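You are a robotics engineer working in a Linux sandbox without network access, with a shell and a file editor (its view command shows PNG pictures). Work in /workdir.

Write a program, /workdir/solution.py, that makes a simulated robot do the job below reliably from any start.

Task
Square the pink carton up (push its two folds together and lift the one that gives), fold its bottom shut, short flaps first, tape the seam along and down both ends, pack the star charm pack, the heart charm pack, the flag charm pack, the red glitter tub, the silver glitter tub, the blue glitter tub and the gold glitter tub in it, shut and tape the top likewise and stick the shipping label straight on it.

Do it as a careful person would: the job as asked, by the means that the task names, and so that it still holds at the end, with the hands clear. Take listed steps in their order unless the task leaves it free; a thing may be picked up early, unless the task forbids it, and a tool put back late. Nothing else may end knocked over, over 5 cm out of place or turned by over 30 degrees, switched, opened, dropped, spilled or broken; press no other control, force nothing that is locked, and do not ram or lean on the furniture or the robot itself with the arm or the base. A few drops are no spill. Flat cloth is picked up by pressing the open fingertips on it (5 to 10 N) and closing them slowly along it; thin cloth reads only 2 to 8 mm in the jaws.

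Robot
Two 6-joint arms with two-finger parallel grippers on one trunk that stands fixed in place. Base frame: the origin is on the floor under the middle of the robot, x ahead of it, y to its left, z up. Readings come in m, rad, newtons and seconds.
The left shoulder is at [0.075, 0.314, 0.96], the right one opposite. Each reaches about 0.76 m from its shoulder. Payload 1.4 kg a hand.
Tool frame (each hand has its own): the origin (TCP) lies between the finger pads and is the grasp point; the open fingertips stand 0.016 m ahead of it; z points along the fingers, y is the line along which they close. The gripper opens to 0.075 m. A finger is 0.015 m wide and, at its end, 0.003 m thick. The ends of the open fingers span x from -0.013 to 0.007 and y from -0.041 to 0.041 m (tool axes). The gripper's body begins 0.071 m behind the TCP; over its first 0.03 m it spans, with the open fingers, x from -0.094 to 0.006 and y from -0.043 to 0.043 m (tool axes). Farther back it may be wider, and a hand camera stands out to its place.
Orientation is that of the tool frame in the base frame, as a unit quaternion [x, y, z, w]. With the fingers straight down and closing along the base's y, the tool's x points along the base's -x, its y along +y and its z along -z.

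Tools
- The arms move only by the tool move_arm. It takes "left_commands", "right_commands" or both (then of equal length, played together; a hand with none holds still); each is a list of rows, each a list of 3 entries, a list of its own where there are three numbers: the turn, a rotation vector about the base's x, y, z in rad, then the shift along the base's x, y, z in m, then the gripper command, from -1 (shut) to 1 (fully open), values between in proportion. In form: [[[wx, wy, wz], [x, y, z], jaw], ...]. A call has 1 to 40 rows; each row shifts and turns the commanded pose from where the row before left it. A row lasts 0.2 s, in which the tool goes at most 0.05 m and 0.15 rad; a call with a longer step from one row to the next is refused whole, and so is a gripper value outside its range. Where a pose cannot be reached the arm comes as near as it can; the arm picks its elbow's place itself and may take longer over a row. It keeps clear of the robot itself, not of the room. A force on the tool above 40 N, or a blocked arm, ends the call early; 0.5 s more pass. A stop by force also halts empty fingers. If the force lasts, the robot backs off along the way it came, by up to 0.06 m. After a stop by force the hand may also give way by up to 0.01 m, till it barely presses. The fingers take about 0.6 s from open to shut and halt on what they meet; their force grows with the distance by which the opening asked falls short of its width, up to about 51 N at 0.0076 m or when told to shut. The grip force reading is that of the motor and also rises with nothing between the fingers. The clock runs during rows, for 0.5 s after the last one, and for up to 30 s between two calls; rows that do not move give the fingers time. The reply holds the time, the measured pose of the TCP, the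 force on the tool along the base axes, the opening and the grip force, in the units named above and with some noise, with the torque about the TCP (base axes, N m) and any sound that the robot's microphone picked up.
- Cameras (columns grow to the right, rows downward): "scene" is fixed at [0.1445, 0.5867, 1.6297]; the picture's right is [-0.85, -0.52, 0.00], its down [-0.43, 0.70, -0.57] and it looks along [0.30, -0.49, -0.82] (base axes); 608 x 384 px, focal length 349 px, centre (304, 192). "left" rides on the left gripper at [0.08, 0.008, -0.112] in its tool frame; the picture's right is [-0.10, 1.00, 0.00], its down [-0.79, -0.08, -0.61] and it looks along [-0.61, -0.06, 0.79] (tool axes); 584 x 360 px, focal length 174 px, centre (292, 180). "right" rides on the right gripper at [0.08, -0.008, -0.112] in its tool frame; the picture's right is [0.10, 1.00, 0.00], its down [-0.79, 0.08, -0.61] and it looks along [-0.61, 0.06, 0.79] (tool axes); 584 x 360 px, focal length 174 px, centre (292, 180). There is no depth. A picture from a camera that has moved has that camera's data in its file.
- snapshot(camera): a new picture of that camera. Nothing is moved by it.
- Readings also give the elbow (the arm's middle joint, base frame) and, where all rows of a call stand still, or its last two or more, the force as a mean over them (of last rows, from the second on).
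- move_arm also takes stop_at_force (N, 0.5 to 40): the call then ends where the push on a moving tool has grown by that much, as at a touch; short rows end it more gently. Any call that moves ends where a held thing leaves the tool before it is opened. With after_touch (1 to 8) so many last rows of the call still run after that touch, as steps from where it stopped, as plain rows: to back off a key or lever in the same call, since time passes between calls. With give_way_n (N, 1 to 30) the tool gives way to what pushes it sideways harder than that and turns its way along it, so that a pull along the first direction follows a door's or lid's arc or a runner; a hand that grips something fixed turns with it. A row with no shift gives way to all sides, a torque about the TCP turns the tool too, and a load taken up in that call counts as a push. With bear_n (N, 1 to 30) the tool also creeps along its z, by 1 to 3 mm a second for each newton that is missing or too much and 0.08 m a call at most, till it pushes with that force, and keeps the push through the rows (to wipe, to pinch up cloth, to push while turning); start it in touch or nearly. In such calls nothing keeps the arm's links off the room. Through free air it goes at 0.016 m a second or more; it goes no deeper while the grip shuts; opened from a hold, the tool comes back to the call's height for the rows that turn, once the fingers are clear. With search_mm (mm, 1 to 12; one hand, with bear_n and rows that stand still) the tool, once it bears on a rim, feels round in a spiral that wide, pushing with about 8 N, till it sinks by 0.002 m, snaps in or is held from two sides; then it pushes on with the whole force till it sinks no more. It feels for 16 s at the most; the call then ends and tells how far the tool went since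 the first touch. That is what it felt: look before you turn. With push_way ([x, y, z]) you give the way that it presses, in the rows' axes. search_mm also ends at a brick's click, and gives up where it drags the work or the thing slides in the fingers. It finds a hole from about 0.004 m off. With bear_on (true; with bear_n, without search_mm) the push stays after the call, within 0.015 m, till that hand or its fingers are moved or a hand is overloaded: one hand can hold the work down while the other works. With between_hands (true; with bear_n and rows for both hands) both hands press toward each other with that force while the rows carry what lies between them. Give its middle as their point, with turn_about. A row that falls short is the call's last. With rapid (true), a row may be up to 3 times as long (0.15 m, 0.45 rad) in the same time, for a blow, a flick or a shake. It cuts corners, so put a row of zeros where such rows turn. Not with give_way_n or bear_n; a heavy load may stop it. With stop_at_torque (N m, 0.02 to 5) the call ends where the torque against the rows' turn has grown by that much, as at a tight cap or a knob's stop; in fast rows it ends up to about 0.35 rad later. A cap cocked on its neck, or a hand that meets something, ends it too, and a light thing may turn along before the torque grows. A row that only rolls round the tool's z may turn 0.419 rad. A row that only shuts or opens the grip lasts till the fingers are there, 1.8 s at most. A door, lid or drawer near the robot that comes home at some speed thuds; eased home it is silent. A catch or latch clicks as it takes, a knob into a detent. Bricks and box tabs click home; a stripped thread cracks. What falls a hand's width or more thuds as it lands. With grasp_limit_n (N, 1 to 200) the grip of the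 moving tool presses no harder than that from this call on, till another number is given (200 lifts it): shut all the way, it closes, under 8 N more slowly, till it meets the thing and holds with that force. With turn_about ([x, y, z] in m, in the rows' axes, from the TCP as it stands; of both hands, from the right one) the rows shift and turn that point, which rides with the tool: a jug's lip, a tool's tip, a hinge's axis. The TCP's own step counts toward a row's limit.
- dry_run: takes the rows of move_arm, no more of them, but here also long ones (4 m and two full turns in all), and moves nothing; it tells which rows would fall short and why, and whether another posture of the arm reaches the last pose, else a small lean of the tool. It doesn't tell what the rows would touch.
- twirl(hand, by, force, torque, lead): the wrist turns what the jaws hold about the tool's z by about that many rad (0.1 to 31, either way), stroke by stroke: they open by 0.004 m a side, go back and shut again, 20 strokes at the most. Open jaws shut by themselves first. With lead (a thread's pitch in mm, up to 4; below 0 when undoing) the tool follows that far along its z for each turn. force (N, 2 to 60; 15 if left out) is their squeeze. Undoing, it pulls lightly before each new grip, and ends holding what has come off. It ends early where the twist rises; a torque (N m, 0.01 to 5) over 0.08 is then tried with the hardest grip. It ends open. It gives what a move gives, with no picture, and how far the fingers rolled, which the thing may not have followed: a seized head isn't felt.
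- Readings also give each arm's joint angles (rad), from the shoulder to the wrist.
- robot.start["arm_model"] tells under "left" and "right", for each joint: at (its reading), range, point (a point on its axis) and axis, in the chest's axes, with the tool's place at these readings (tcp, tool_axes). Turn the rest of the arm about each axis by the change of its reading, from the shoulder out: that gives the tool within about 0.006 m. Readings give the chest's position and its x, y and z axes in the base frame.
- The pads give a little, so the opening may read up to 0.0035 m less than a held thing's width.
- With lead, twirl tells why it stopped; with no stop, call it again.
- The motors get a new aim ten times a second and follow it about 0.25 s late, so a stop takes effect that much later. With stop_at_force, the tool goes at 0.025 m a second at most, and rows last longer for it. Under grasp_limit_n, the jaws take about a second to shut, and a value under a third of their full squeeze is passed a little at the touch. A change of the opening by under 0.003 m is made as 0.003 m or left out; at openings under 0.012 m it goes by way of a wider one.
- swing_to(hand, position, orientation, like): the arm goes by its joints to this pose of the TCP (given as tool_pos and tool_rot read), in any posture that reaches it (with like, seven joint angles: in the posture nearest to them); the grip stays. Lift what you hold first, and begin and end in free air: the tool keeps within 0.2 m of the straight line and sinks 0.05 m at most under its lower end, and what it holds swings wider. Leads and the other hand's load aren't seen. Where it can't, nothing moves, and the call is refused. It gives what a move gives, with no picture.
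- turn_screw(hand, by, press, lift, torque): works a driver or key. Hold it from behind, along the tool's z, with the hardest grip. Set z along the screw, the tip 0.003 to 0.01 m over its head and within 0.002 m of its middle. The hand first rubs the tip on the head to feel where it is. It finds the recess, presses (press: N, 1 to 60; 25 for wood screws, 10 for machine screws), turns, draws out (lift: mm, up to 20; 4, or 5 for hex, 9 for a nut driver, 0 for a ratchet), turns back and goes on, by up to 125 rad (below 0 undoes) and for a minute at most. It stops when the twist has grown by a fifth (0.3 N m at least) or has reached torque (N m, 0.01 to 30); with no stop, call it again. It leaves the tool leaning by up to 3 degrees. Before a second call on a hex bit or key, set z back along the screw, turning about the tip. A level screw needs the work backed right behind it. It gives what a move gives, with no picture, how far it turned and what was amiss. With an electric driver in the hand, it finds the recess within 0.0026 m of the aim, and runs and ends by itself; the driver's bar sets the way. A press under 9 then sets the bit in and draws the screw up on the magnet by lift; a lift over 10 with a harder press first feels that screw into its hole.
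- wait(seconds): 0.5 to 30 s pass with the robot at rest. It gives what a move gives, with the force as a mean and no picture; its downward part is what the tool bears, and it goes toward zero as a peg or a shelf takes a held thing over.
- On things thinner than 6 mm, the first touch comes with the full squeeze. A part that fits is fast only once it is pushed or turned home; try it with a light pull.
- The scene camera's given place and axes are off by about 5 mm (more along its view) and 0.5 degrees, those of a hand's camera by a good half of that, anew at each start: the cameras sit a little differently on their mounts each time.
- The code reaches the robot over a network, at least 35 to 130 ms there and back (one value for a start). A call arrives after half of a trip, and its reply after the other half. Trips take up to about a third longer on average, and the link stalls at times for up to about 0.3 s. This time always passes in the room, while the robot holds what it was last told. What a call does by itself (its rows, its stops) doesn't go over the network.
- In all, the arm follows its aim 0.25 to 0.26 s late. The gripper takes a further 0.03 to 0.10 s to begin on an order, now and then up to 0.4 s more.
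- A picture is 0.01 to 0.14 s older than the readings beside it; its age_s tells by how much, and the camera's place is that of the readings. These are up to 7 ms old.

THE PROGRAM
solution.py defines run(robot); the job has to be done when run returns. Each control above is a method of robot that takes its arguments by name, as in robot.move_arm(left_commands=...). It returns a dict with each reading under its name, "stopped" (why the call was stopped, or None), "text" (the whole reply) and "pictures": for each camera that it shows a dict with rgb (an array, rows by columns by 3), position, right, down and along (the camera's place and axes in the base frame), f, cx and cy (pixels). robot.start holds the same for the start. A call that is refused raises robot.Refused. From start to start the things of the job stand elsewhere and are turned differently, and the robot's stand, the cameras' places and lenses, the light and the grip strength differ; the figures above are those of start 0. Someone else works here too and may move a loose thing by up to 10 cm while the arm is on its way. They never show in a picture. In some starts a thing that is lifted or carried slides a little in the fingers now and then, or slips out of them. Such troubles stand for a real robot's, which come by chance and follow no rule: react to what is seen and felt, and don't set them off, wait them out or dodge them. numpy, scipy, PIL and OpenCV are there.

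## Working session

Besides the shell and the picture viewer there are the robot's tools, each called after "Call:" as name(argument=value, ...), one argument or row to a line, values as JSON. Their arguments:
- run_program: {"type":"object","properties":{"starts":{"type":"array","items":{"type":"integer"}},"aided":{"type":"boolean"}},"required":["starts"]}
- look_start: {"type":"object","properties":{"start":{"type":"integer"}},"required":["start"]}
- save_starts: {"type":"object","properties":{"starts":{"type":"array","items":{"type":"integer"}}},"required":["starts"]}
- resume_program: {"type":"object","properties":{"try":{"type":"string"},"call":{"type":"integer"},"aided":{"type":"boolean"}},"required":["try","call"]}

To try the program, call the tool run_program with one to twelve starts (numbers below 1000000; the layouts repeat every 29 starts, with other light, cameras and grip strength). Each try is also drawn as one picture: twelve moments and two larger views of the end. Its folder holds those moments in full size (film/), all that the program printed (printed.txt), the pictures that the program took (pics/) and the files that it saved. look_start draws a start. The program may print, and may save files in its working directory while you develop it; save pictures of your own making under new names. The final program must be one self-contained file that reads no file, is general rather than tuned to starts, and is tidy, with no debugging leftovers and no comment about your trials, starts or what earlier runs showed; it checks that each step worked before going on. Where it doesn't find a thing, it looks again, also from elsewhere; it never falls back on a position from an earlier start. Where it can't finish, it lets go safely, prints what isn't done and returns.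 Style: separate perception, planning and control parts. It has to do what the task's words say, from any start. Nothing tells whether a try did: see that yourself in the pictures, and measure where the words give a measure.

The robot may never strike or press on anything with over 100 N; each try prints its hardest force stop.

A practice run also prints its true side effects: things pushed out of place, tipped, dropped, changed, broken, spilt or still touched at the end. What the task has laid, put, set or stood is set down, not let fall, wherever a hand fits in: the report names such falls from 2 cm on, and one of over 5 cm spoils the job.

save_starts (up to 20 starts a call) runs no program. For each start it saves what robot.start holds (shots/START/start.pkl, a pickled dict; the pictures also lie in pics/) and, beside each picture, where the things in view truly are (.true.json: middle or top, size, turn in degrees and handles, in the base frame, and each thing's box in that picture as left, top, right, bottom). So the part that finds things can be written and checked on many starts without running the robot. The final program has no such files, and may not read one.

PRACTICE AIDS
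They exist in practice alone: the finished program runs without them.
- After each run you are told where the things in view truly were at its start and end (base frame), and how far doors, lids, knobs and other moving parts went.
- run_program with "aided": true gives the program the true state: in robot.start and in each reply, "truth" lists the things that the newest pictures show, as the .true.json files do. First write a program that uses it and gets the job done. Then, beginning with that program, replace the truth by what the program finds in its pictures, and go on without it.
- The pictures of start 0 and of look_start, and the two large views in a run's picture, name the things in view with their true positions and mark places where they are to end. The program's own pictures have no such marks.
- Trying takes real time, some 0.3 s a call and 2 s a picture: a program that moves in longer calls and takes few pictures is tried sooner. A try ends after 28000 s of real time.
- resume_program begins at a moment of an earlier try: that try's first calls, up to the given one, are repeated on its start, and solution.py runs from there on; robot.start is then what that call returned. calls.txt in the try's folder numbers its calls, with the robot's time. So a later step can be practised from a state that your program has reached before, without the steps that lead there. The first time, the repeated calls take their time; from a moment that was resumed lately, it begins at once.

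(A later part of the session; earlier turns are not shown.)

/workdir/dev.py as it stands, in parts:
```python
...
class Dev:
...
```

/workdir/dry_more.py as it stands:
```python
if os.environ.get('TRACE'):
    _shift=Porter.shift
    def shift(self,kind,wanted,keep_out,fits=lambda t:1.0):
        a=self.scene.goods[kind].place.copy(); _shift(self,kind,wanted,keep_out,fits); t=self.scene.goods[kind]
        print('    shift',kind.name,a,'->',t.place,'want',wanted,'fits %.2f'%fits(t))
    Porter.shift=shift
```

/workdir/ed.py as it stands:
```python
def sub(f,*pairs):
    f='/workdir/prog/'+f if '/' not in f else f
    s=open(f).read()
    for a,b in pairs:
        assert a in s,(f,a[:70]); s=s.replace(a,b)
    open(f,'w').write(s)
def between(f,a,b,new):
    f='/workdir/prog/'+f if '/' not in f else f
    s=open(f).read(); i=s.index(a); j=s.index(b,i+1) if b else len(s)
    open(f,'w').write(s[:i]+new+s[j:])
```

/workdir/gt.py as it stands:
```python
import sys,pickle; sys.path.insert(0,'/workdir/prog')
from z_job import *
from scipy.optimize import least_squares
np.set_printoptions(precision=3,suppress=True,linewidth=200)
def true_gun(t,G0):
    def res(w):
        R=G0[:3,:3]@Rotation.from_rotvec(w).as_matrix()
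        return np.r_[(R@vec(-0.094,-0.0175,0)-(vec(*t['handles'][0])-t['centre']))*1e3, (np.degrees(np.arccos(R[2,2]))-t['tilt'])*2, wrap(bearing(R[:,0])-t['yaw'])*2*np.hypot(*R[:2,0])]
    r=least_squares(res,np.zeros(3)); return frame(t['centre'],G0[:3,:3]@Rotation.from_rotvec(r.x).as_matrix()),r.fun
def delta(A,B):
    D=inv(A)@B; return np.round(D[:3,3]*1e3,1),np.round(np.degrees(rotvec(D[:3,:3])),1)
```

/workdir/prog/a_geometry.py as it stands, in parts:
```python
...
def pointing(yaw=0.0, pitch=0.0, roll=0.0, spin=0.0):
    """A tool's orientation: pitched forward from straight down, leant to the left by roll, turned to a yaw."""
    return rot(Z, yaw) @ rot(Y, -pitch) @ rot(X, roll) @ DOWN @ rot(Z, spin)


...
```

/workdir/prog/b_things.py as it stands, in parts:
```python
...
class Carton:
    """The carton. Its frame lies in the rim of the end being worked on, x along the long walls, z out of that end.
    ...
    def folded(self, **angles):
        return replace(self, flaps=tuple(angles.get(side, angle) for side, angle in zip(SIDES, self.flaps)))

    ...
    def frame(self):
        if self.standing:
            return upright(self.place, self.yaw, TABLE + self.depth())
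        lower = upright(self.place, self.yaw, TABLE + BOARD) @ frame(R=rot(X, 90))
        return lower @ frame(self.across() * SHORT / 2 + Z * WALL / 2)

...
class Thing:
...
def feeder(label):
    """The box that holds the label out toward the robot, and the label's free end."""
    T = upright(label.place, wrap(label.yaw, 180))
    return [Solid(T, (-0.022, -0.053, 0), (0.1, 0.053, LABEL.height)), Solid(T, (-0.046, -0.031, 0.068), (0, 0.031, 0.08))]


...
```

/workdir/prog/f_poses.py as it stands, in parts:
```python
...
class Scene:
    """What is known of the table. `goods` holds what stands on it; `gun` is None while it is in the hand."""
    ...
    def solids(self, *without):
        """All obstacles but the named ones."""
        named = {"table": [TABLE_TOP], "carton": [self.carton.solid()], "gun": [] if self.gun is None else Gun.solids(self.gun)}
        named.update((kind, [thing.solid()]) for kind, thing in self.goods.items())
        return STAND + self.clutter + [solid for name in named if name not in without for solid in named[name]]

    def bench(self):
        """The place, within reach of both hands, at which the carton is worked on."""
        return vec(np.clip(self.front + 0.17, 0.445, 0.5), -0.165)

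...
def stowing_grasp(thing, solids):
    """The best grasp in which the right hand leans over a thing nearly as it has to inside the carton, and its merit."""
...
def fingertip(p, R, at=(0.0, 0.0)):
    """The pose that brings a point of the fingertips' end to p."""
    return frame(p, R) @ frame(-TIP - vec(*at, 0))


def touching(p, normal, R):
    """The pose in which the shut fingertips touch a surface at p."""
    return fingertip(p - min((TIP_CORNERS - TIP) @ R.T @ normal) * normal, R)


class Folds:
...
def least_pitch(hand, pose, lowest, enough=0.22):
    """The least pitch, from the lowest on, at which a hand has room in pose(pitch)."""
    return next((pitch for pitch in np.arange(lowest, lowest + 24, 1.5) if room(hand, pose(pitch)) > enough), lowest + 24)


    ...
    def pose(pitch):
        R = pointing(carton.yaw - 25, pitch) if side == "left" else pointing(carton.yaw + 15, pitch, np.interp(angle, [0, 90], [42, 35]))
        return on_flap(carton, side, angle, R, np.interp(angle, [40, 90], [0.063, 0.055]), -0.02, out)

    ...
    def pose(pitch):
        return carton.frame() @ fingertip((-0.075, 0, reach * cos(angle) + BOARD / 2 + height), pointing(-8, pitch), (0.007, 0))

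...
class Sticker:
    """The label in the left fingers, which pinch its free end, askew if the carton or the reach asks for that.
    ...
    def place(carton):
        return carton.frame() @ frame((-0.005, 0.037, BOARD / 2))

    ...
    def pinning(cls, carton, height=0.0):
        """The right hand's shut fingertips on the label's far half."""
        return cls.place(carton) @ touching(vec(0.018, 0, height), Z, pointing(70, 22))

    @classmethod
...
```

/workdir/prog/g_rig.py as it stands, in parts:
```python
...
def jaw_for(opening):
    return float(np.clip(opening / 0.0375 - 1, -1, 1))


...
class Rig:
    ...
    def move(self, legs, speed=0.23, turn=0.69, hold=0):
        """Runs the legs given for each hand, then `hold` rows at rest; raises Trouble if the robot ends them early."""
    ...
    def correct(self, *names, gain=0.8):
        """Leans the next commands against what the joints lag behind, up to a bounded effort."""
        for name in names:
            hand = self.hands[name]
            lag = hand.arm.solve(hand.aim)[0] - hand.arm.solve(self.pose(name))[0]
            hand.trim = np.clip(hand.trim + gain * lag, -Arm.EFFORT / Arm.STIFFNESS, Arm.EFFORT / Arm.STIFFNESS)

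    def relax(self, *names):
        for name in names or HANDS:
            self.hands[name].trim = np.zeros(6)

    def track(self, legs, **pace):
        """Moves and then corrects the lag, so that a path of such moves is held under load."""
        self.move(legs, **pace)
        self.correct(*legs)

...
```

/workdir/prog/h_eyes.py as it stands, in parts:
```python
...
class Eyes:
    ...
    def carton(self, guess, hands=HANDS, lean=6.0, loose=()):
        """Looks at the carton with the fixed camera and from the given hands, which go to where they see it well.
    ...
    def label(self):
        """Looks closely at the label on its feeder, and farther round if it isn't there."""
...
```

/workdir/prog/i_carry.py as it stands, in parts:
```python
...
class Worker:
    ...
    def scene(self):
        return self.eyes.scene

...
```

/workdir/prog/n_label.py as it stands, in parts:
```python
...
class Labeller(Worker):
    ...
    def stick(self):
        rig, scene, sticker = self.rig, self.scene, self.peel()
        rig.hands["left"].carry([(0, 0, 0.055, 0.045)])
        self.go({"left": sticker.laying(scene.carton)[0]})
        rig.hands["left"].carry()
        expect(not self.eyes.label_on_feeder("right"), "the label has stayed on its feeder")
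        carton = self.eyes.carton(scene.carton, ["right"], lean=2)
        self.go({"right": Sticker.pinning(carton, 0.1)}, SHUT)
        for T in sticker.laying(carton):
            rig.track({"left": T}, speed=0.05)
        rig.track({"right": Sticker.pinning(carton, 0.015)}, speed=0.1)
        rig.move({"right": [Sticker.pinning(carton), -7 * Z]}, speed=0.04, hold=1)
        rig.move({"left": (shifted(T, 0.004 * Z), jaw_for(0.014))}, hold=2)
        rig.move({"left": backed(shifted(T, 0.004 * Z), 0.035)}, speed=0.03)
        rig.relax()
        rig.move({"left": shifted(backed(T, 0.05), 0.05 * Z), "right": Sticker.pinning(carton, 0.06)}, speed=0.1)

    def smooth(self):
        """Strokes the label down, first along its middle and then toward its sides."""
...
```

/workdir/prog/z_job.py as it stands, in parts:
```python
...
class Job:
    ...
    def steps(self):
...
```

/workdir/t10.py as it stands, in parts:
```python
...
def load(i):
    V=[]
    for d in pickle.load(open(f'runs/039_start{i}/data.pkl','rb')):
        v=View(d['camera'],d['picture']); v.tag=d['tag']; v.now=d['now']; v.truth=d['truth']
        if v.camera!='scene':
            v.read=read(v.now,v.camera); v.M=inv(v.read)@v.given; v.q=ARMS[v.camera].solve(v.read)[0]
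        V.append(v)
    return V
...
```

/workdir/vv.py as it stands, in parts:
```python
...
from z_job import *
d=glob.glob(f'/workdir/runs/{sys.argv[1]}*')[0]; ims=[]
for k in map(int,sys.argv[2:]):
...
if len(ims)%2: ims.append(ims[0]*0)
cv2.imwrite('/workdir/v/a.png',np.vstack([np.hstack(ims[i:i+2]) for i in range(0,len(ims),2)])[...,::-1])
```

View /workdir/runs/054_start10/film.png

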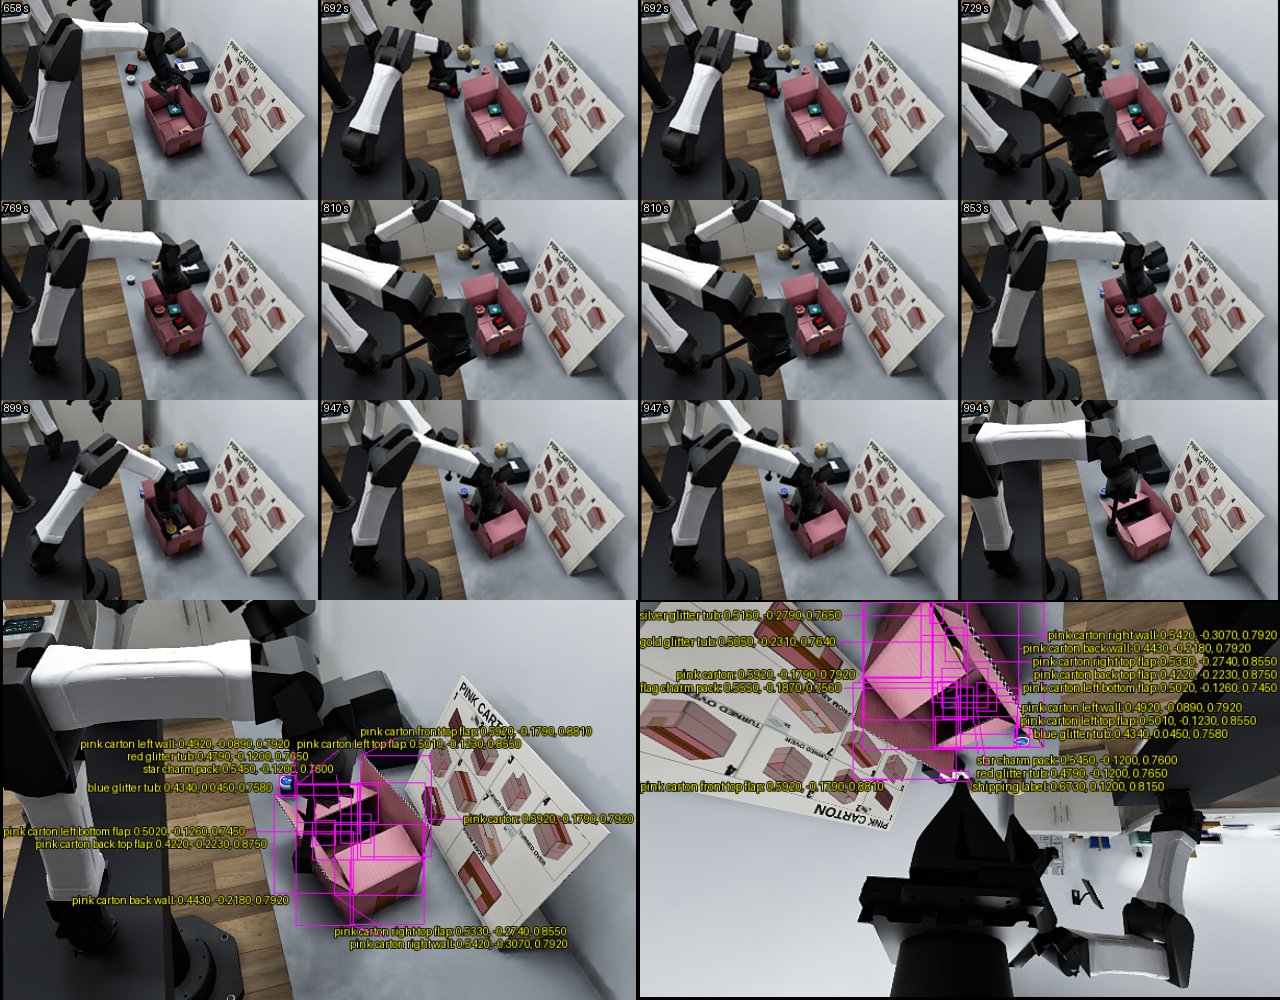

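```bash
cd /workdir; paste <(cut -d' ' -f1,2 runs/053_start10/calls.txt) <(cut -d' ' -f2- runs/054_start10/calls.txt) | awk '{d=$3-$2; if (d-p>0.05||p-d>0.05) print $0, d; p=d}' | head -20; ls runs/054_start10 runs/054_start10/film | head -40
```

```text
691 815.3	815.2 s move_arm -0.1
694 818.6	818.4 s move_arm -0.2
701 831.5	831.4 s move_arm -0.1
702 832.4	832.2 s move_arm -0.2
703 834.2	833.9 s move_arm -0.3
704 835.4	834.9 s move_arm -0.5
705 844.1	843.7 s move_arm -0.4
706 844.3	843.8 s snapshot -0.5
710 848.2	847.6 s move_arm -0.6
713 853.6	853.3 s move_arm -0.3
721 866.0	865.9 s move_arm -0.1
724 870.0	870.0 s move_arm 0
725 871.1	871.0 s move_arm -0.1
727 873.2	873.2 s move_arm 0
728 874.5	874.4 s move_arm -0.1
729 874.6	874.6 s snapshot 0
730 877.6	877.5 s move_arm -0.1
736 888.6	888.8 s move_arm 0.2
737 889.7	889.8 s move_arm 0.1
739 893.4	893.6 s snapshot 0.2
runs/054_start10:
calls.txt
film
film.png
printed.txt
solution.py

runs/054_start10/film:
00_658s.png
01_692s.png
02_692s.png
03_729s.png
04_769s.png
05_810s.png
06_810s.png
07_853s.png
08_899s.png
09_947s.png
10_947s.png
11_994s.png
```

```bash
cd /workdir; cat > solution.py <<'E'
import sys; sys.path.insert(0,'/workdir')
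from dev import *
def run(robot):
    d=Dev(robot,verbose=("label",),peek=("label",))
    sc=d.job.eyes.scene; sc.carton=sc.carton.folded(left=90,right=90,near=90,far=90)
    d.run(steps=d.job.steps()[-2:]+d.job.steps()[-3:-2])
E
```

```text
(no output)
```

Call:
resume_program(
  try="048_start10",
  call=398,
  aided=true,
)

```text
start 10: the program ran to its end; ended at 468 s after 31 calls; force stops 0; side effects: parcel label is still touched; picture: runs/055_start10/film.png
truly, at the start (base frame, m): pink carton middle [0.525, -0.135, 0.742], turned -90.0 degrees; star charm pack middle [0.608, 0.064, 0.753], turned 97.0 degrees; pink carton inside top [0.48, -0.135, 0.818], turned -90.0 degrees; heart charm pack middle [0.48, 0.141, 0.753], turned 152.0 degrees; flag charm pack middle [0.499, 0.049, 0.753], turned 60.0 degrees; red glitter tub middle [0.576, 0.169, 0.758], turned -143.0 degrees; silver glitter tub middle [0.391, 0.151, 0.758], turned -126.0 degrees; blue glitter tub middle [0.662, 0.222, 0.758], turned -32.0 degrees; gold glitter tub middle [0.388, 0.042, 0.758], turned 94.0 degrees; shipping label middle [0.673, 0.12, 0.815], turned -90.0 degrees; pink carton left bottom flap middle [0.44, -0.1, 0.748], turned to 0.0 degrees (shut 90.0, open 0.0); pink carton front bottom flap middle [0.436, -0.135, 0.742], turned to 0.0 degrees (shut 90.0, open 0.0); pink carton back bottom flap middle [0.436, -0.285, 0.751], turned to 0.0 degrees (shut 90.0, open 0.0); ball of twine middle [0.5, 0.35, 0.775], turned 40.0 degrees; pink carton left wall middle [0.525, -0.1, 0.748], turned to 2.0 degrees (shut 90.0, open 0.0); pink carton right bottom flap middle [0.44, -0.32, 0.744], turned to -0.0 degrees (shut 90.0, open 0.0)
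truly, at the end (base frame, m): pink carton middle [0.556, -0.061, 0.866], turned 157.0 degrees; star charm pack middle [0.608, 0.064, 0.753], turned 97.0 degrees; pink carton inside top [0.526, -0.131, 0.911], turned 157.0 degrees; heart charm pack middle [0.483, 0.187, 0.753], turned 153.0 degrees; flag charm pack middle [0.409, 0.246, 0.753], turned 60.0 degrees; red glitter tub middle [0.576, 0.169, 0.758], turned -143.0 degrees; silver glitter tub middle [0.391, 0.151, 0.758], turned -126.0 degrees; blue glitter tub middle [0.662, 0.222, 0.758], turned -32.0 degrees; gold glitter tub middle [0.542, 0.245, 0.758], turned 154.0 degrees; shipping label middle [0.539, -0.094, 0.989], turned -114.0 degrees; pink carton front bottom flap middle [0.541, -0.096, 0.917], turned to 90.3 degrees (shut 90.0, open 0.0); pink carton right bottom flap middle [0.455, -0.103, 0.913], turned to 90.0 degrees (shut 90.0, open 0.0); pink carton back bottom flap middle [0.506, -0.165, 0.917], turned to 90.2 degrees (shut 90.0, open 0.0); pink carton left bottom flap middle [0.592, -0.158, 0.913], turned to 90.0 degrees (shut 90.0, open 0.0); pink carton right wall middle [0.421, -0.087, 0.866], turned to 87.8 degrees (shut 90.0, open 0.0); pink carton back wall middle [0.491, -0.2, 0.866], turned to 92.2 degrees (shut 90.0, open 0.0)
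truly, parts that move: pink carton left bottom flap turns from 90 (shut) to 0 (open) degrees: 0 at the start, 0 to 90 on the way, 90 at the end; pink carton front bottom flap turns from 90 (shut) to 0 (open) degrees: 0 at the start, 0 to 90.3 on the way, 90.3 at the end; pink carton back bottom flap turns from 90 (shut) to 0 (open) degrees: 0 at the start, 0 to 90.2 on the way, 90.2 at the end; pink carton left wall turns from 90 (shut) to 0 (open) degrees: 2 at the start, 2 to 87.8 on the way, 87.8 at the end; pink carton right bottom flap turns from 90 (shut) to 0 (open) degrees: -0 at the start, -0 to 90 on the way, 90 at the end; pink carton right wall turns from 90 (shut) to 0 (open) degrees: 87.8 at the start, 87.8 to 87.8 on the way, 87.8 at the end; pink carton back wall turns from 90 (shut) to 0 (open) degrees: 92.2 at the start, 92.2 to 92.2 on the way, 92.2 at the end; pink carton right top flap turns from 90 (shut) to 0 (open) degrees: 0 at the start, 0 to 0 on the way, 0 at the end
                                                                                                                                                                                                                                                                                                                                                                                                                                                                                                                                                                                                                                                                                                                                                                                                                                                                                                                                                                                                                                                                                                                                                                                                                                                                                                                                                                                                                                             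                                                                                                                                                                                                                                                                                                                                                                                                                                                                                                                                                                                                                                                                                                                                                                                                                                                                                                                                                                                                                                                                                                                                                     .
```

```bash
cd /workdir; cat > pp.sh <<'E'
#!/bin/bash
cat runs/$1*/printed.txt | sed 's/ [lrfb][bt]f=\(90\|89\|88\)//g; s/ [lrb]w=[0-9]*//g' | cut -c1-${2:-200} | grep -v '^ *\.\?$'
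E
chmod +x pp.sh; ./pp.sh 055
```

```text
   shipping label [1] (669,119) s0.99 err(-4,-1) 0 z0.815 t0
[454] peel:19 l(604,127,830) e(1,-1,6) F(-3,1,3) w30 | C(556,-61,866) y157 t90
[455] peel:20 l(621,123,820) e(1,0,1) F(-4,2,3) w30 | C(556,-61,866) y157 t90
[457] peel:21 l(621,124,818) e(1,0,-1) F(-1,0,2) w30 | C(556,-61,866) y157 t90
[459] peel:22 l(622,124,822) e(1,1,2) F(-4,0,1) w0 | C(556,-61,866) y157 t90 L(674,120,819) y-90 t0
[462] peel:23 l(628,125,904) e(0,1,-4) F(0,0,-3) w0 | C(556,-61,866) y157 t90 L(668,123,873) y-90 t39
   shipping label [2, 3] (620,122) s0.42 err(81,216) -44 z0.989 t34
   carton [4, 5] (525,-126) y-23 l2 f(90,89,90,90) a0.78 n162 err(2,4,1) -0.3 | C(556,-61,866) y157 t90 L(539,-94,989) y-114 t34
TROUBLE stick the label on : the right hand can't reach where it has to go @ ['stick:33', 'go:19', 'travel:191', 'expect:18']
C(556,-61,866) y157 t90 L(539,-94,989) y-114 t34
```

```bash
cd /workdir; ls runs/055_start10/pics/*.png | xargs -n1 basename | tr '\n' ' '; cat > sh.py <<'E'
"""python3 sh.py RUN cols zoom name[:x,y,w,h].. : sheet of saved pictures (hand pictures upright)"""
import sys,glob,cv2,numpy as np
d=glob.glob(f'/workdir/runs/{sys.argv[1]}*')[0]; cols=int(sys.argv[2]); z=float(sys.argv[3]); ims=[]
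for a in sys.argv[4:]:
    n,*c=a.split(':'); f=sorted(glob.glob(f'{d}/pics/{n}*.png'))[0]; im=cv2.imread(f)
    if 'scene' not in f: im=im[::-1,::-1]
    if c: x,y,w,h=map(int,c[0].split(',')); im=im[y:y+h,x:x+w]
    im=cv2.resize(im,None,fx=z,fy=z,interpolation=cv2.INTER_CUBIC); cv2.putText(im,f.split('/')[-1][:-4],(3,14),0,0.5,(0,255,255),1); ims.append(im)
H,W=max(i.shape[0] for i in ims),max(i.shape[1] for i in ims); o=np.zeros((H*-(-len(ims)//cols),W*cols,3),np.uint8)
for k,i in enumerate(ims): o[k//cols*H:][:i.shape[0],k%cols*W:k%cols*W+i.shape[1]]=i
cv2.imwrite('/workdir/v/a.png',o)
E
```

```text
449_left.png 452_scene.png 453_left.png 454_right.png 456_scene.png 457_left.png 458_right.png 460_scene.png 461_left.png 462_right.png 464_scene.png 465_left.png 466_right.png 468_scene.png 469_left.png 470_right.png 472_scene.png 473_right.png 475_scene.png 476_right.png 477_scene.png 
```

```bash
cd /workdir; python3 sh.py 055 3 1.4 461:130,40,300,240 465:130,40,300,240 469:130,40,300,240 464:250,50,300,240 475:250,50,300,240 476:130,40,300,240 && echo ok
```

```text
ok
```

View /workdir/v/a.png

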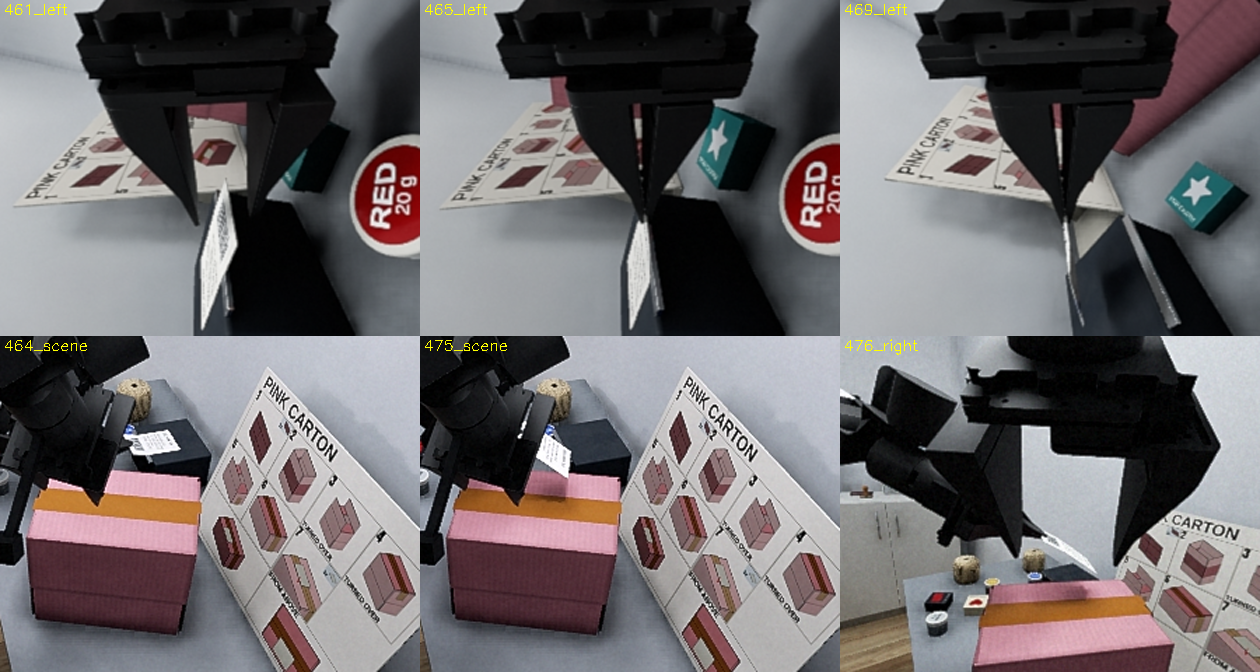

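```bash
cd /workdir; python3 - <<'E'
from ed import *
sub('f_poses.py',('''        return cls.place(carton) @ touching(vec(0.018, 0, height), Z, pointing(70, 22))
''','''        def pose(pitch, height):
            return cls.place(carton) @ touching(vec(0.018, 0, height), Z, pointing(70, pitch))

        return pose(least_pitch("right", lambda pitch: pose(pitch, 0.09), 22), height)
'''))
sub('n_label.py',('Sticker.pinning(carton, 0.1)','Sticker.pinning(carton, 0.09)'))
E
```

```text
(no output)
```

Call:
resume_program(
  try="048_start10",
  call=398,
  aided=true,
)

```text
start 10: the program ran to its end; ended at 518 s after 95 calls; force stops 0; side effects: parcel right is still touched; picture: runs/056_start10/film.png
truly, at the start (base frame, m): pink carton middle [0.525, -0.135, 0.742], turned -90.0 degrees; star charm pack middle [0.608, 0.064, 0.753], turned 97.0 degrees; pink carton inside top [0.48, -0.135, 0.818], turned -90.0 degrees; heart charm pack middle [0.48, 0.141, 0.753], turned 152.0 degrees; flag charm pack middle [0.499, 0.049, 0.753], turned 60.0 degrees; red glitter tub middle [0.576, 0.169, 0.758], turned -143.0 degrees; silver glitter tub middle [0.391, 0.151, 0.758], turned -126.0 degrees; blue glitter tub middle [0.662, 0.222, 0.758], turned -32.0 degrees; gold glitter tub middle [0.388, 0.042, 0.758], turned 94.0 degrees; shipping label middle [0.673, 0.12, 0.815], turned -90.0 degrees; pink carton left bottom flap middle [0.44, -0.1, 0.748], turned to 0.0 degrees (shut 90.0, open 0.0); pink carton front bottom flap middle [0.436, -0.135, 0.742], turned to 0.0 degrees (shut 90.0, open 0.0); pink carton back bottom flap middle [0.436, -0.285, 0.751], turned to 0.0 degrees (shut 90.0, open 0.0); ball of twine middle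 [0.5, 0.35, 0.775], turned 40.0 degrees; pink carton left wall middle [0.525, -0.1, 0.748], turned to 2.0 degrees (shut 90.0, open 0.0); pink carton right bottom flap middle [0.44, -0.32, 0.744], turned to -0.0 degrees (shut 90.0, open 0.0)
truly, at the end (base frame, m): pink carton middle [0.327, 0.028, 0.868], turned 159.0 degrees; star charm pack middle [0.608, 0.064, 0.753], turned 97.0 degrees; pink carton inside top [0.29, -0.044, 0.904], turned 159.0 degrees; heart charm pack middle [0.483, 0.187, 0.753], turned 153.0 degrees; flag charm pack middle [0.409, 0.246, 0.753], turned 60.0 degrees; red glitter tub middle [0.576, 0.169, 0.758], turned -143.0 degrees; blue glitter tub middle [0.662, 0.222, 0.758], turned -32.0 degrees; gold glitter tub middle [0.542, 0.245, 0.758], turned 154.0 degrees; shipping label middle [0.296, 0.001, 0.914], turned -110.0 degrees; pink carton left bottom flap middle [0.354, -0.068, 0.923], turned to 89.9 degrees (shut 90.0, open 0.0); pink carton left wall middle [0.4, -0.082, 0.887], turned to 87.8 degrees (shut 90.0, open 0.0); pink carton front bottom flap middle [0.301, -0.008, 0.913], turned to 90.2 degrees (shut 90.0, open 0.0); pink carton back bottom flap middle [0.27, -0.078, 0.905], turned to 90.0 degrees (shut 90.0, open 0.0); pink carton left top flap middle [0.422, -0.082, 0.805], turned to -0.0 degrees (shut 90.0, open 0.0); pink carton back wall middle [0.27, -0.114, 0.852], turned to 92.2 degrees (shut 90.0, open 0.0); pink carton back top flap middle [0.294, -0.114, 0.766], turned to 0.2 degrees (shut 90.0, open 0.0)
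truly, parts that move: pink carton left bottom flap turns from 90 (shut) to 0 (open) degrees: 0 at the start, 0 to 90 on the way, 89.9 at the end; pink carton front bottom flap turns from 90 (shut) to 0 (open) degrees: 0 at the start, 0 to 90.3 on the way, 90.2 at the end; pink carton back bottom flap turns from 90 (shut) to 0 (open) degrees: 0 at the start, 0 to 90.2 on the way, 90 at the end; pink carton left wall turns from 90 (shut) to 0 (open) degrees: 2 at the start, 2 to 87.8 on the way, 87.8 at the end; pink carton right bottom flap turns from 90 (shut) to 0 (open) degrees: -0 at the start, -0 to 90 on the way, 89.9 at the end; pink carton right wall turns from 90 (shut) to 0 (open) degrees: 87.8 at the start, 87.8 to 87.8 on the way, 87.8 at the end; pink carton back wall turns from 90 (shut) to 0 (open) degrees: 92.2 at the start, 92.2 to 92.2 on the way, 92.2 at the end; pink carton right top flap turns from 90 (shut) to 0 (open) degrees: 0 at the start, 0 to 0 on the way, 0 at the end
                                                                                                                                                                                                                                                                                                                                                                                                                                                                                                                                                                                                                                                                                                                                                                                                                                                                                                                                                                                                                                                                                                                                                                                                                                                                                                                                                                                                                                           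                                                                                                                                                                                                                                                                                                                                                                                                                                                                                                                                                                                                                                                                                                                                                                                                                                                                                                                                                                                                                                                                                                                                                       .
```

```bash
cd /workdir; ./pp.sh 056 | tail -n +8;  ls runs/056_start10/pics/*.png | xargs -n1 basename | tr '\n' ' '
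```

```text
   carton [4, 5] (525,-126) y-23 l2 f(90,89,90,90) a0.78 n164 err(2,4,1) -0.3 | C(556,-61,866) y157 t90 L(539,-94,987) y-114 t34
[470] stick:35 l(502,-73,1012) e(1,-2,0) F(2,-1,1) w0 | C(556,-61,866) y157 t90 L(538,-93,985) y-114 t34
[472] stick:35 l(498,-69,970) e(-3,2,-2) F(-2,2,2) w0 | C(556,-61,866) y157 t90 L(536,-89,943) y-114 t34
[474] stick:35 l(496,-67,944) e(0,2,-4) F(0,1,2) w0 | C(556,-61,866) y157 t90 L(541,-89,932) y-114 t17
[476] stick:35 l(493,-68,935) e(0,0,1) F(0,1,4) w0 | C(556,-62,866) y157 t90 L(539,-89,927) y-113 t7
[478] stick:36 r(542,-106,947) e(-3,-2,-5) F(7,1,0) w0 | C(556,-62,866) y157 t90 L(539,-89,927) y-113 t8
[480] stick:37 r(546,-104,936) e(0,0,-1) F(-1,0,6) w0 | C(556,-62,866) y157 t90 L(539,-89,927) y-113 t11
[482] stick:38 l(494,-68,939) e(1,0,1) F(0,0,-3) w14 | C(556,-61,866) y158 t90 L(538,-88,925) y-113 t0
[484] stick:39 l(469,-48,949) e(1,-1,-2) F(3,-3,-1) w14 | C(556,-61,866) y158 t90 L(537,-88,920) y-113 t0
[486] stick:41 l(459,-40,1003) e(2,-1,0) F(0,0,-2) w14 r(549,-104,1000) e(4,0,3) F(-7,-2,-2) w0 | C(556,-61,866) y158 t90 L(537,-88,920) y-113 t0
== 11 stick the label on: t=487.7 call 466
[492] smooth:49 l(544,-94,948) e(1,-1,3) F(0,0,1) w0 | C(556,-61,866) y158 t90 L(537,-88,920) y-113 t0
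[495] smooth:50 l(478,-66,940) e(-3,2,-8) F(4,-5,0) w0 | C(545,-55,866) y159 t90 L(527,-81,919) y-111 t0
[496] smooth:49 l(567,-93,948) e(1,2,3) F(-5,5,-1) w0 | C(545,-55,866) y159 t90 L(527,-81,919) y-111 t0
[500] smooth:50 l(483,-60,937) e(-2,0,-11) F(2,-3,-2) w0 | C(472,-22,866) y160 t90 L(454,-49,919) y-111 t0
[501] smooth:49 l(556,-109,940) e(-4,1,-5) F(-5,6,-1) w0 | C(472,-22,866) y160 t90 L(454,-49,919) y-111 t0
[504] smooth:50 l(477,-72,934) e(-2,3,-14) F(3,-3,-1) w0 | C(398,11,866) y160 t90 L(381,-16,919) y-111 t0
[506] smooth:49 l(572,-80,942) e(0,2,-3) F(-5,6,-2) w0 | C(398,11,866) y160 t90 L(381,-16,919) y-111 t0
[509] smooth:50 l(486,-45,935) e(-5,3,-13) F(4,-4,0) w0 | C(326,29,867) y159 t95 L(296,2,913) y-110 t15
[511] smooth:49 l(553,-123,939) e(0,-1,-5) F(-5,7,-1) w0 | C(326,29,867) y159 t95 L(296,2,913) y-110 t15
[514] smooth:50 l(470,-83,937) e(-3,4,-11) F(3,-6,0) w0 | C(327,28,868) y159 t95 L(296,1,914) y-110 t15
   carton [6, 7, 8] (527,-108) y-29 l1 f(90,90,90,90) a0.04 n14 err(237,-69,-1) -7.7 | C(327,28,868) y159 t95 L(296,1,914) y-110 t15
   carton [6, 7, 8] (404,-99) y-35 l-1 f(90,89,90,90) a0.16 n57 err(120,-64,-1) -14.2 | C(327,28,868) y159 t95 L(296,1,914) y-110 t15
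TROUBLE smooth the label down : the carton is not seen as it should be @ ['smooth:52', 'carton:65', 'expect:18']
C(327,28,868) y159 t95 L(296,1,914) y-110 t15
449_left.png 452_scene.png 453_left.png 454_right.png 456_scene.png 457_left.png 458_right.png 460_scene.png 461_left.png 462_right.png 464_scene.png 465_left.png 466_right.png 468_scene.png 469_left.png 470_right.png 472_scene.png 473_right.png 475_scene.png 476_right.png 479_scene.png 480_left.png 481_right.png 483_scene.png 484_left.png 485_right.png 487_scene.png 488_left.png 489_right.png 491_scene.png 492_left.png 493_right.png 495_scene.png 496_left.png 497_right.png 499_scene.png 500_left.png 501_right.png 503_scene.png 504_left.png 505_right.png 507_scene.png 508_left.png 509_right.png 511_scene.png 512_left.png 513_right.png 518_scene.png 520_scene.png 522_scene.png 524_scene.png 526_scene.png 528_scene.png 530_scene.png 532_scene.png 534_scene.png 536_scene.png 538_scene.png 539_left.png 540_right.png 541_scene.png 
```

```bash
cd /workdir; python3 - <<'E'
from ed import *
between('f_poses.py','''    @classmethod
    def stroking''',None,'''    @classmethod
    def stroking(cls, carton, along, height=0.0):
        """The left hand's fingertips side by side on the label."""
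        def pose(pitch, along, height):
            return cls.place(carton) @ fingertip((along, 0, height), pointing(0, pitch), (0.007, 0))

        return pose(least_pitch("left", lambda pitch: pose(pitch, 0.04, 0.03), 37), along, height)

    @staticmethod
    def anchoring(carton, height=0.0):
        """The right hand's shut fingertips on the other flap, where they keep the carton from being dragged along."""
        return carton.frame() @ touching(vec(0.0, -0.045, BOARD / 2 + height), Z, pointing(15, 15, 32))
''')
between('n_label.py','    def smooth','        carton = self.eyes.carton(carton, lean=2)\n        label','''    def smooth(self):
        """Strokes the label down, first near its middle and then near its sides."""
        rig, carton = self.rig, self.scene.carton
        self.go({"left": Sticker.stroking(carton, 0.03, 0.04), "right": Sticker.anchoring(carton, 0.04)}, SHUT)
        rig.track({"right": Sticker.anchoring(carton, 0.01)}, speed=0.1)
        rig.move({"right": [Sticker.anchoring(carton), -16 * Z]}, speed=0.04)
        rig.correct("right", gain=0.5)
        for opening in (0.014, 0.042):
            rig.track({"left": (Sticker.stroking(carton, 0.04, 0.015), jaw_for(opening))}, speed=0.12)
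            rig.move({"left": [(Sticker.stroking(carton, along), -4.5 * Z) for along in (0.04, -0.046)] +
                              [Sticker.stroking(carton, -0.046, 0.025)]}, speed=0.05)
        rig.relax()
        rig.move({"left": Sticker.stroking(carton, -0.046, 0.05), "right": Sticker.anchoring(carton, 0.05)}, speed=0.1)
''')
E
(OMP_NUM_THREADS=1 python3 dry.py -f label 10 > /tmp/d1.txt 2>&1 & OMP_NUM_THREADS=1 python3 dry.py -f label 6 > /tmp/d2.txt 2>&1; wait); cat /tmp/d1.txt /tmp/d2.txt; sed -i 's/peek=("label",)/peek=("smooth",)/' solution.py
```

```text
10
t=925 cpu=36
   stick the label on: clutter -0.012@peel:22/l8
6
t=844 cpu=30
   stick the label on: clutter -0.012@peel:22/l8
```

```bash
cd /workdir; cat > t33.py <<'E'
from gt import *
W=pickle.load(open('worlds.pkl','rb'))
for n in (8,7):
  c,G,goods,front,side,S,label=W[n]; sc=Scene(c,{},G,label,front,S+feeder(label),side)
  sc.carton=Carton(sc.bench(),PACKING,floored=True).folded(near=-27,far=-27,right=-16)
  print(n,front,'y:',np.arange(-0.02,0.25,0.03))
  for x in np.arange(round(front+0.05,2),0.62,0.03):
    row=[]
    for kind in (GOODS[0],GOODS[3],GOODS[6]):
        r=''
        for y in np.arange(-0.02,0.25,0.03):
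            ok=[stowing_grasp(Thing(kind,vec(x,y),yaw),sc.solids('table'))[1]>0.2 for yaw in (range(0,90,10) if kind.symmetry else [0])]
            r+=str(sum(ok)) if any(ok) else '.'
        row.append(r)
    print(f'{x:.2f}',*row,sep='   ')
E
OMP_NUM_THREADS=1 nohup python3 t33.py > /tmp/t33.txt 2>&1 &
```

```text
(no output)
```

Call:
resume_program(
  try="048_start10",
  call=398,
  aided=true,
)

```text
start 10: the program ran to its end; ended at 524 s after 62 calls; force stops 0; side effects: none; picture: runs/057_start10/film.png
truly, at the start (base frame, m): pink carton middle [0.525, -0.135, 0.742], turned -90.0 degrees; star charm pack middle [0.608, 0.064, 0.753], turned 97.0 degrees; pink carton inside top [0.48, -0.135, 0.818], turned -90.0 degrees; heart charm pack middle [0.48, 0.141, 0.753], turned 152.0 degrees; flag charm pack middle [0.499, 0.049, 0.753], turned 60.0 degrees; red glitter tub middle [0.576, 0.169, 0.758], turned -143.0 degrees; silver glitter tub middle [0.391, 0.151, 0.758], turned -126.0 degrees; blue glitter tub middle [0.662, 0.222, 0.758], turned -32.0 degrees; gold glitter tub middle [0.388, 0.042, 0.758], turned 94.0 degrees; shipping label middle [0.673, 0.12, 0.815], turned -90.0 degrees; pink carton left bottom flap middle [0.44, -0.1, 0.748], turned to 0.0 degrees (shut 90.0, open 0.0); pink carton front bottom flap middle [0.436, -0.135, 0.742], turned to 0.0 degrees (shut 90.0, open 0.0); pink carton back bottom flap middle [0.436, -0.285, 0.751], turned to 0.0 degrees (shut 90.0, open 0.0); ball of twine middle [0.5, 0.35, 0.775], turned 40.0 degrees; pink carton left wall middle [0.525, -0.1, 0.748], turned to 2.0 degrees (shut 90.0, open 0.0); pink carton right bottom flap middle [0.44, -0.32, 0.744],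 turned to -0.0 degrees (shut 90.0, open 0.0)
truly, at the end (base frame, m): pink carton middle [0.555, -0.063, 0.866], turned 158.0 degrees; star charm pack middle [0.608, 0.064, 0.753], turned 97.0 degrees; pink carton inside top [0.526, -0.134, 0.911], turned 158.0 degrees; heart charm pack middle [0.483, 0.187, 0.753], turned 153.0 degrees; flag charm pack middle [0.409, 0.246, 0.753], turned 60.0 degrees; red glitter tub middle [0.576, 0.169, 0.758], turned -143.0 degrees; silver glitter tub middle [0.391, 0.151, 0.758], turned -126.0 degrees; blue glitter tub middle [0.662, 0.222, 0.758], turned -32.0 degrees; gold glitter tub middle [0.542, 0.245, 0.758], turned 154.0 degrees; shipping label middle [0.538, -0.09, 0.919], turned -113.0 degrees; blue tape gun middle [0.54, -0.527, 0.769], turned 9.0 degrees; pink carton right bottom flap middle [0.455, -0.106, 0.913], turned to 89.9 degrees (shut 90.0, open 0.0); pen pot middle [0.49, -0.745, 0.789], turned 0.0 degrees; pink carton front bottom flap middle [0.54, -0.099, 0.917], turned to 90.3 degrees (shut 90.0, open 0.0); pink carton right wall middle [0.42, -0.091, 0.866], turned to 87.8 degrees (shut 90.0, open 0.0); pink carton back bottom flap middle [0.506, -0.168, 0.917], turned to 90.2 degrees (shut 90.0, open 0.0)
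truly, parts that move: pink carton left bottom flap turns from 90 (shut) to 0 (open) degrees: 0 at the start, 0 to 90 on the way, 89.9 at the end; pink carton front bottom flap turns from 90 (shut) to 0 (open) degrees: 0 at the start, 0 to 90.3 on the way, 90.3 at the end; pink carton back bottom flap turns from 90 (shut) to 0 (open) degrees: 0 at the start, 0 to 90.2 on the way, 90.2 at the end; pink carton left wall turns from 90 (shut) to 0 (open) degrees: 2 at the start, 2 to 87.8 on the way, 87.8 at the end; pink carton right bottom flap turns from 90 (shut) to 0 (open) degrees: -0 at the start, -0 to 90 on the way, 89.9 at the end; pink carton right wall turns from 90 (shut) to 0 (open) degrees: 87.8 at the start, 87.8 to 87.8 on the way, 87.8 at the end; pink carton back wall turns from 90 (shut) to 0 (open) degrees: 92.2 at the start, 92.2 to 92.2 on the way, 92.2 at the end; pink carton right top flap turns from 90 (shut) to 0 (open) degrees: 0 at the start, 0 to 0 on the way, 0 at the end
                                                                                                                                                                                                                                                                                                                                                                                                                                                                                                                                                                                                                                                                                                                                                                                                                                                                                                                                                                                                                                                                                                                                                                                                                                                                                                                                                                                                                                         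                                                                                                                                                                                                                                                                                                                                                                                                                                                                                                                                                                                                                                                                                                                                                                                                                                                                                                                                                                                                                                                                                                                                                         .
```

```bash
cd /workdir; cat /tmp/t33.txt; ./pp.sh 057 | tail -n +15;  ls runs/057_start10/pics/*.png | xargs -n1 basename | tr '\n' ' '
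```

```text
8 0.3740000000000002 y: [-0.02  0.01  0.04  0.07  0.1   0.13  0.16  0.19  0.22  0.25]
0.42   ..33221...   ..1111....   ..1111....
0.45   ..321.....   ..1111....   ...1......
0.48   ..111.....   ..1.......   ..........
0.51   ..1.......   ..1.......   ..........
0.54   ..........   ..........   ..........
0.57   ..........   ..........   ..........
0.60   ..........   ..........   ..........
7 0.21400000000000005 y: [-0.02  0.01  0.04  0.07  0.1   0.13  0.16  0.19  0.22  0.25]
0.26   599765422.   111111111.   111111111.
0.29   .4995663..   .1111111..   .1111111..
0.32   .2765762..   .1111111..   .1111111..
0.35   ..55463...   ..11111...   ..11111...
0.38   ..44341...   ..11111...   ..11111...
0.41   ..3332....   ..1111....   ...111....
0.44   ..321.....   ..1111....   ...11.....
0.47   ...21.....   ..11......   ..1.......
0.50   ...1......   ..........   ..........
0.53   ..........   ..........   ..........
0.56   ..........   ..........   ..........
0.59   ..........   ..........   ..........
[476] stick:38 l(495,-67,939) e(2,1,0) F(0,0,-3) w14 | 
[478] stick:39 l(469,-48,949) e(2,-1,-2) F(2,-3,-1) w14 | 
[480] stick:41 l(459,-39,1002) e(2,-1,-1) F(1,0,-2) w14 r(550,-103,1000) e(4,0,3) F(-7,-2,-3) w0 | 
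== 11 stick the label on: t=480.8 call 424
[486] smooth:47 r(499,-176,948) e(-4,-1,2) F(2,-1,2) w0 | C(556,-62,866) y158 t90 L(539,-88,919) y-113 t0
[488] smooth:48 r(501,-175,933) e(-1,0,-4) F(0,0,15) w0 | C(556,-62,866) y158 t90 L(539,-88,919) y-113 t0
[489] smooth:51 l(561,-98,948) e(-3,4,-2) F(-2,0,1) w14 | C(556,-62,866) y158 t90 L(539,-88,919) y-113 t0
[492] smooth:52 l(490,-71,956) e(4,-3,-5) F(0,1,-2) w14 | C(556,-62,866) y158 t90 L(539,-88,919) y-113 t0
[494] smooth:51 l(567,-106,953) e(3,-3,3) F(-5,5,-1) w42 | C(556,-62,866) y158 t90 L(539,-88,919) y-113 t0
[498] smooth:52 l(485,-66,946) e(0,2,-14) F(0,-1,-2) w42 | C(556,-62,866) y158 t90 L(539,-88,919) y-113 t0
[499] smooth:55 l(486,-70,981) e(1,-1,-4) F(2,0,-2) w42 r(506,-177,983) e(4,-2,-4) F(0,0,-1) w0 | C(555,-63,866) y158 t90 L(538,-90,919) y-113 t0
   carton [6, 7, 8] (524,-132) y-23 l2 f(91,89,90,90) a0.72 n237 err(1,0,1) -0.7 | C(555,-63,866) y158 t90 L(538,-90,919) y-113 t0
   carton [6, 7, 8] (524,-132) y-23 l2 f(91,89,90,90) a0.72 n237 err(1,0,1) -0.7 | C(555,-63,866) y158 t90 L(538,-90,919) y-113 t0
   shipping label [6, 7, 8] (536,-90) s0.87 err(-2,0) -1 z0.919 t0
== 12 smooth the label down: t=503.8 call 444
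   gun [9] (431,-635,769) y32 d(5,1,0)(0,0,0) a0.54 n55 err(2,4,0) 0.6
   gun [10] (430,-635,771) y31 d(0,1,2)(0,1,0) a0.35 n21 err(1,4,2) 0.5
   gun [11] (540,-527,769) y9 d(-2,-1,0)(0,0,0) a0.61 n62 err(0,0,0) 0.2
== 13 put the gun back: t=524.2 call 460
449_left.png 457_scene.png 458_right.png 460_scene.png 461_right.png 475_scene.png 477_scene.png 479_scene.png 481_scene.png 483_scene.png 485_scene.png 487_scene.png 489_scene.png 490_left.png 491_right.png 494_right.png 499_right.png 507_right.png 
```

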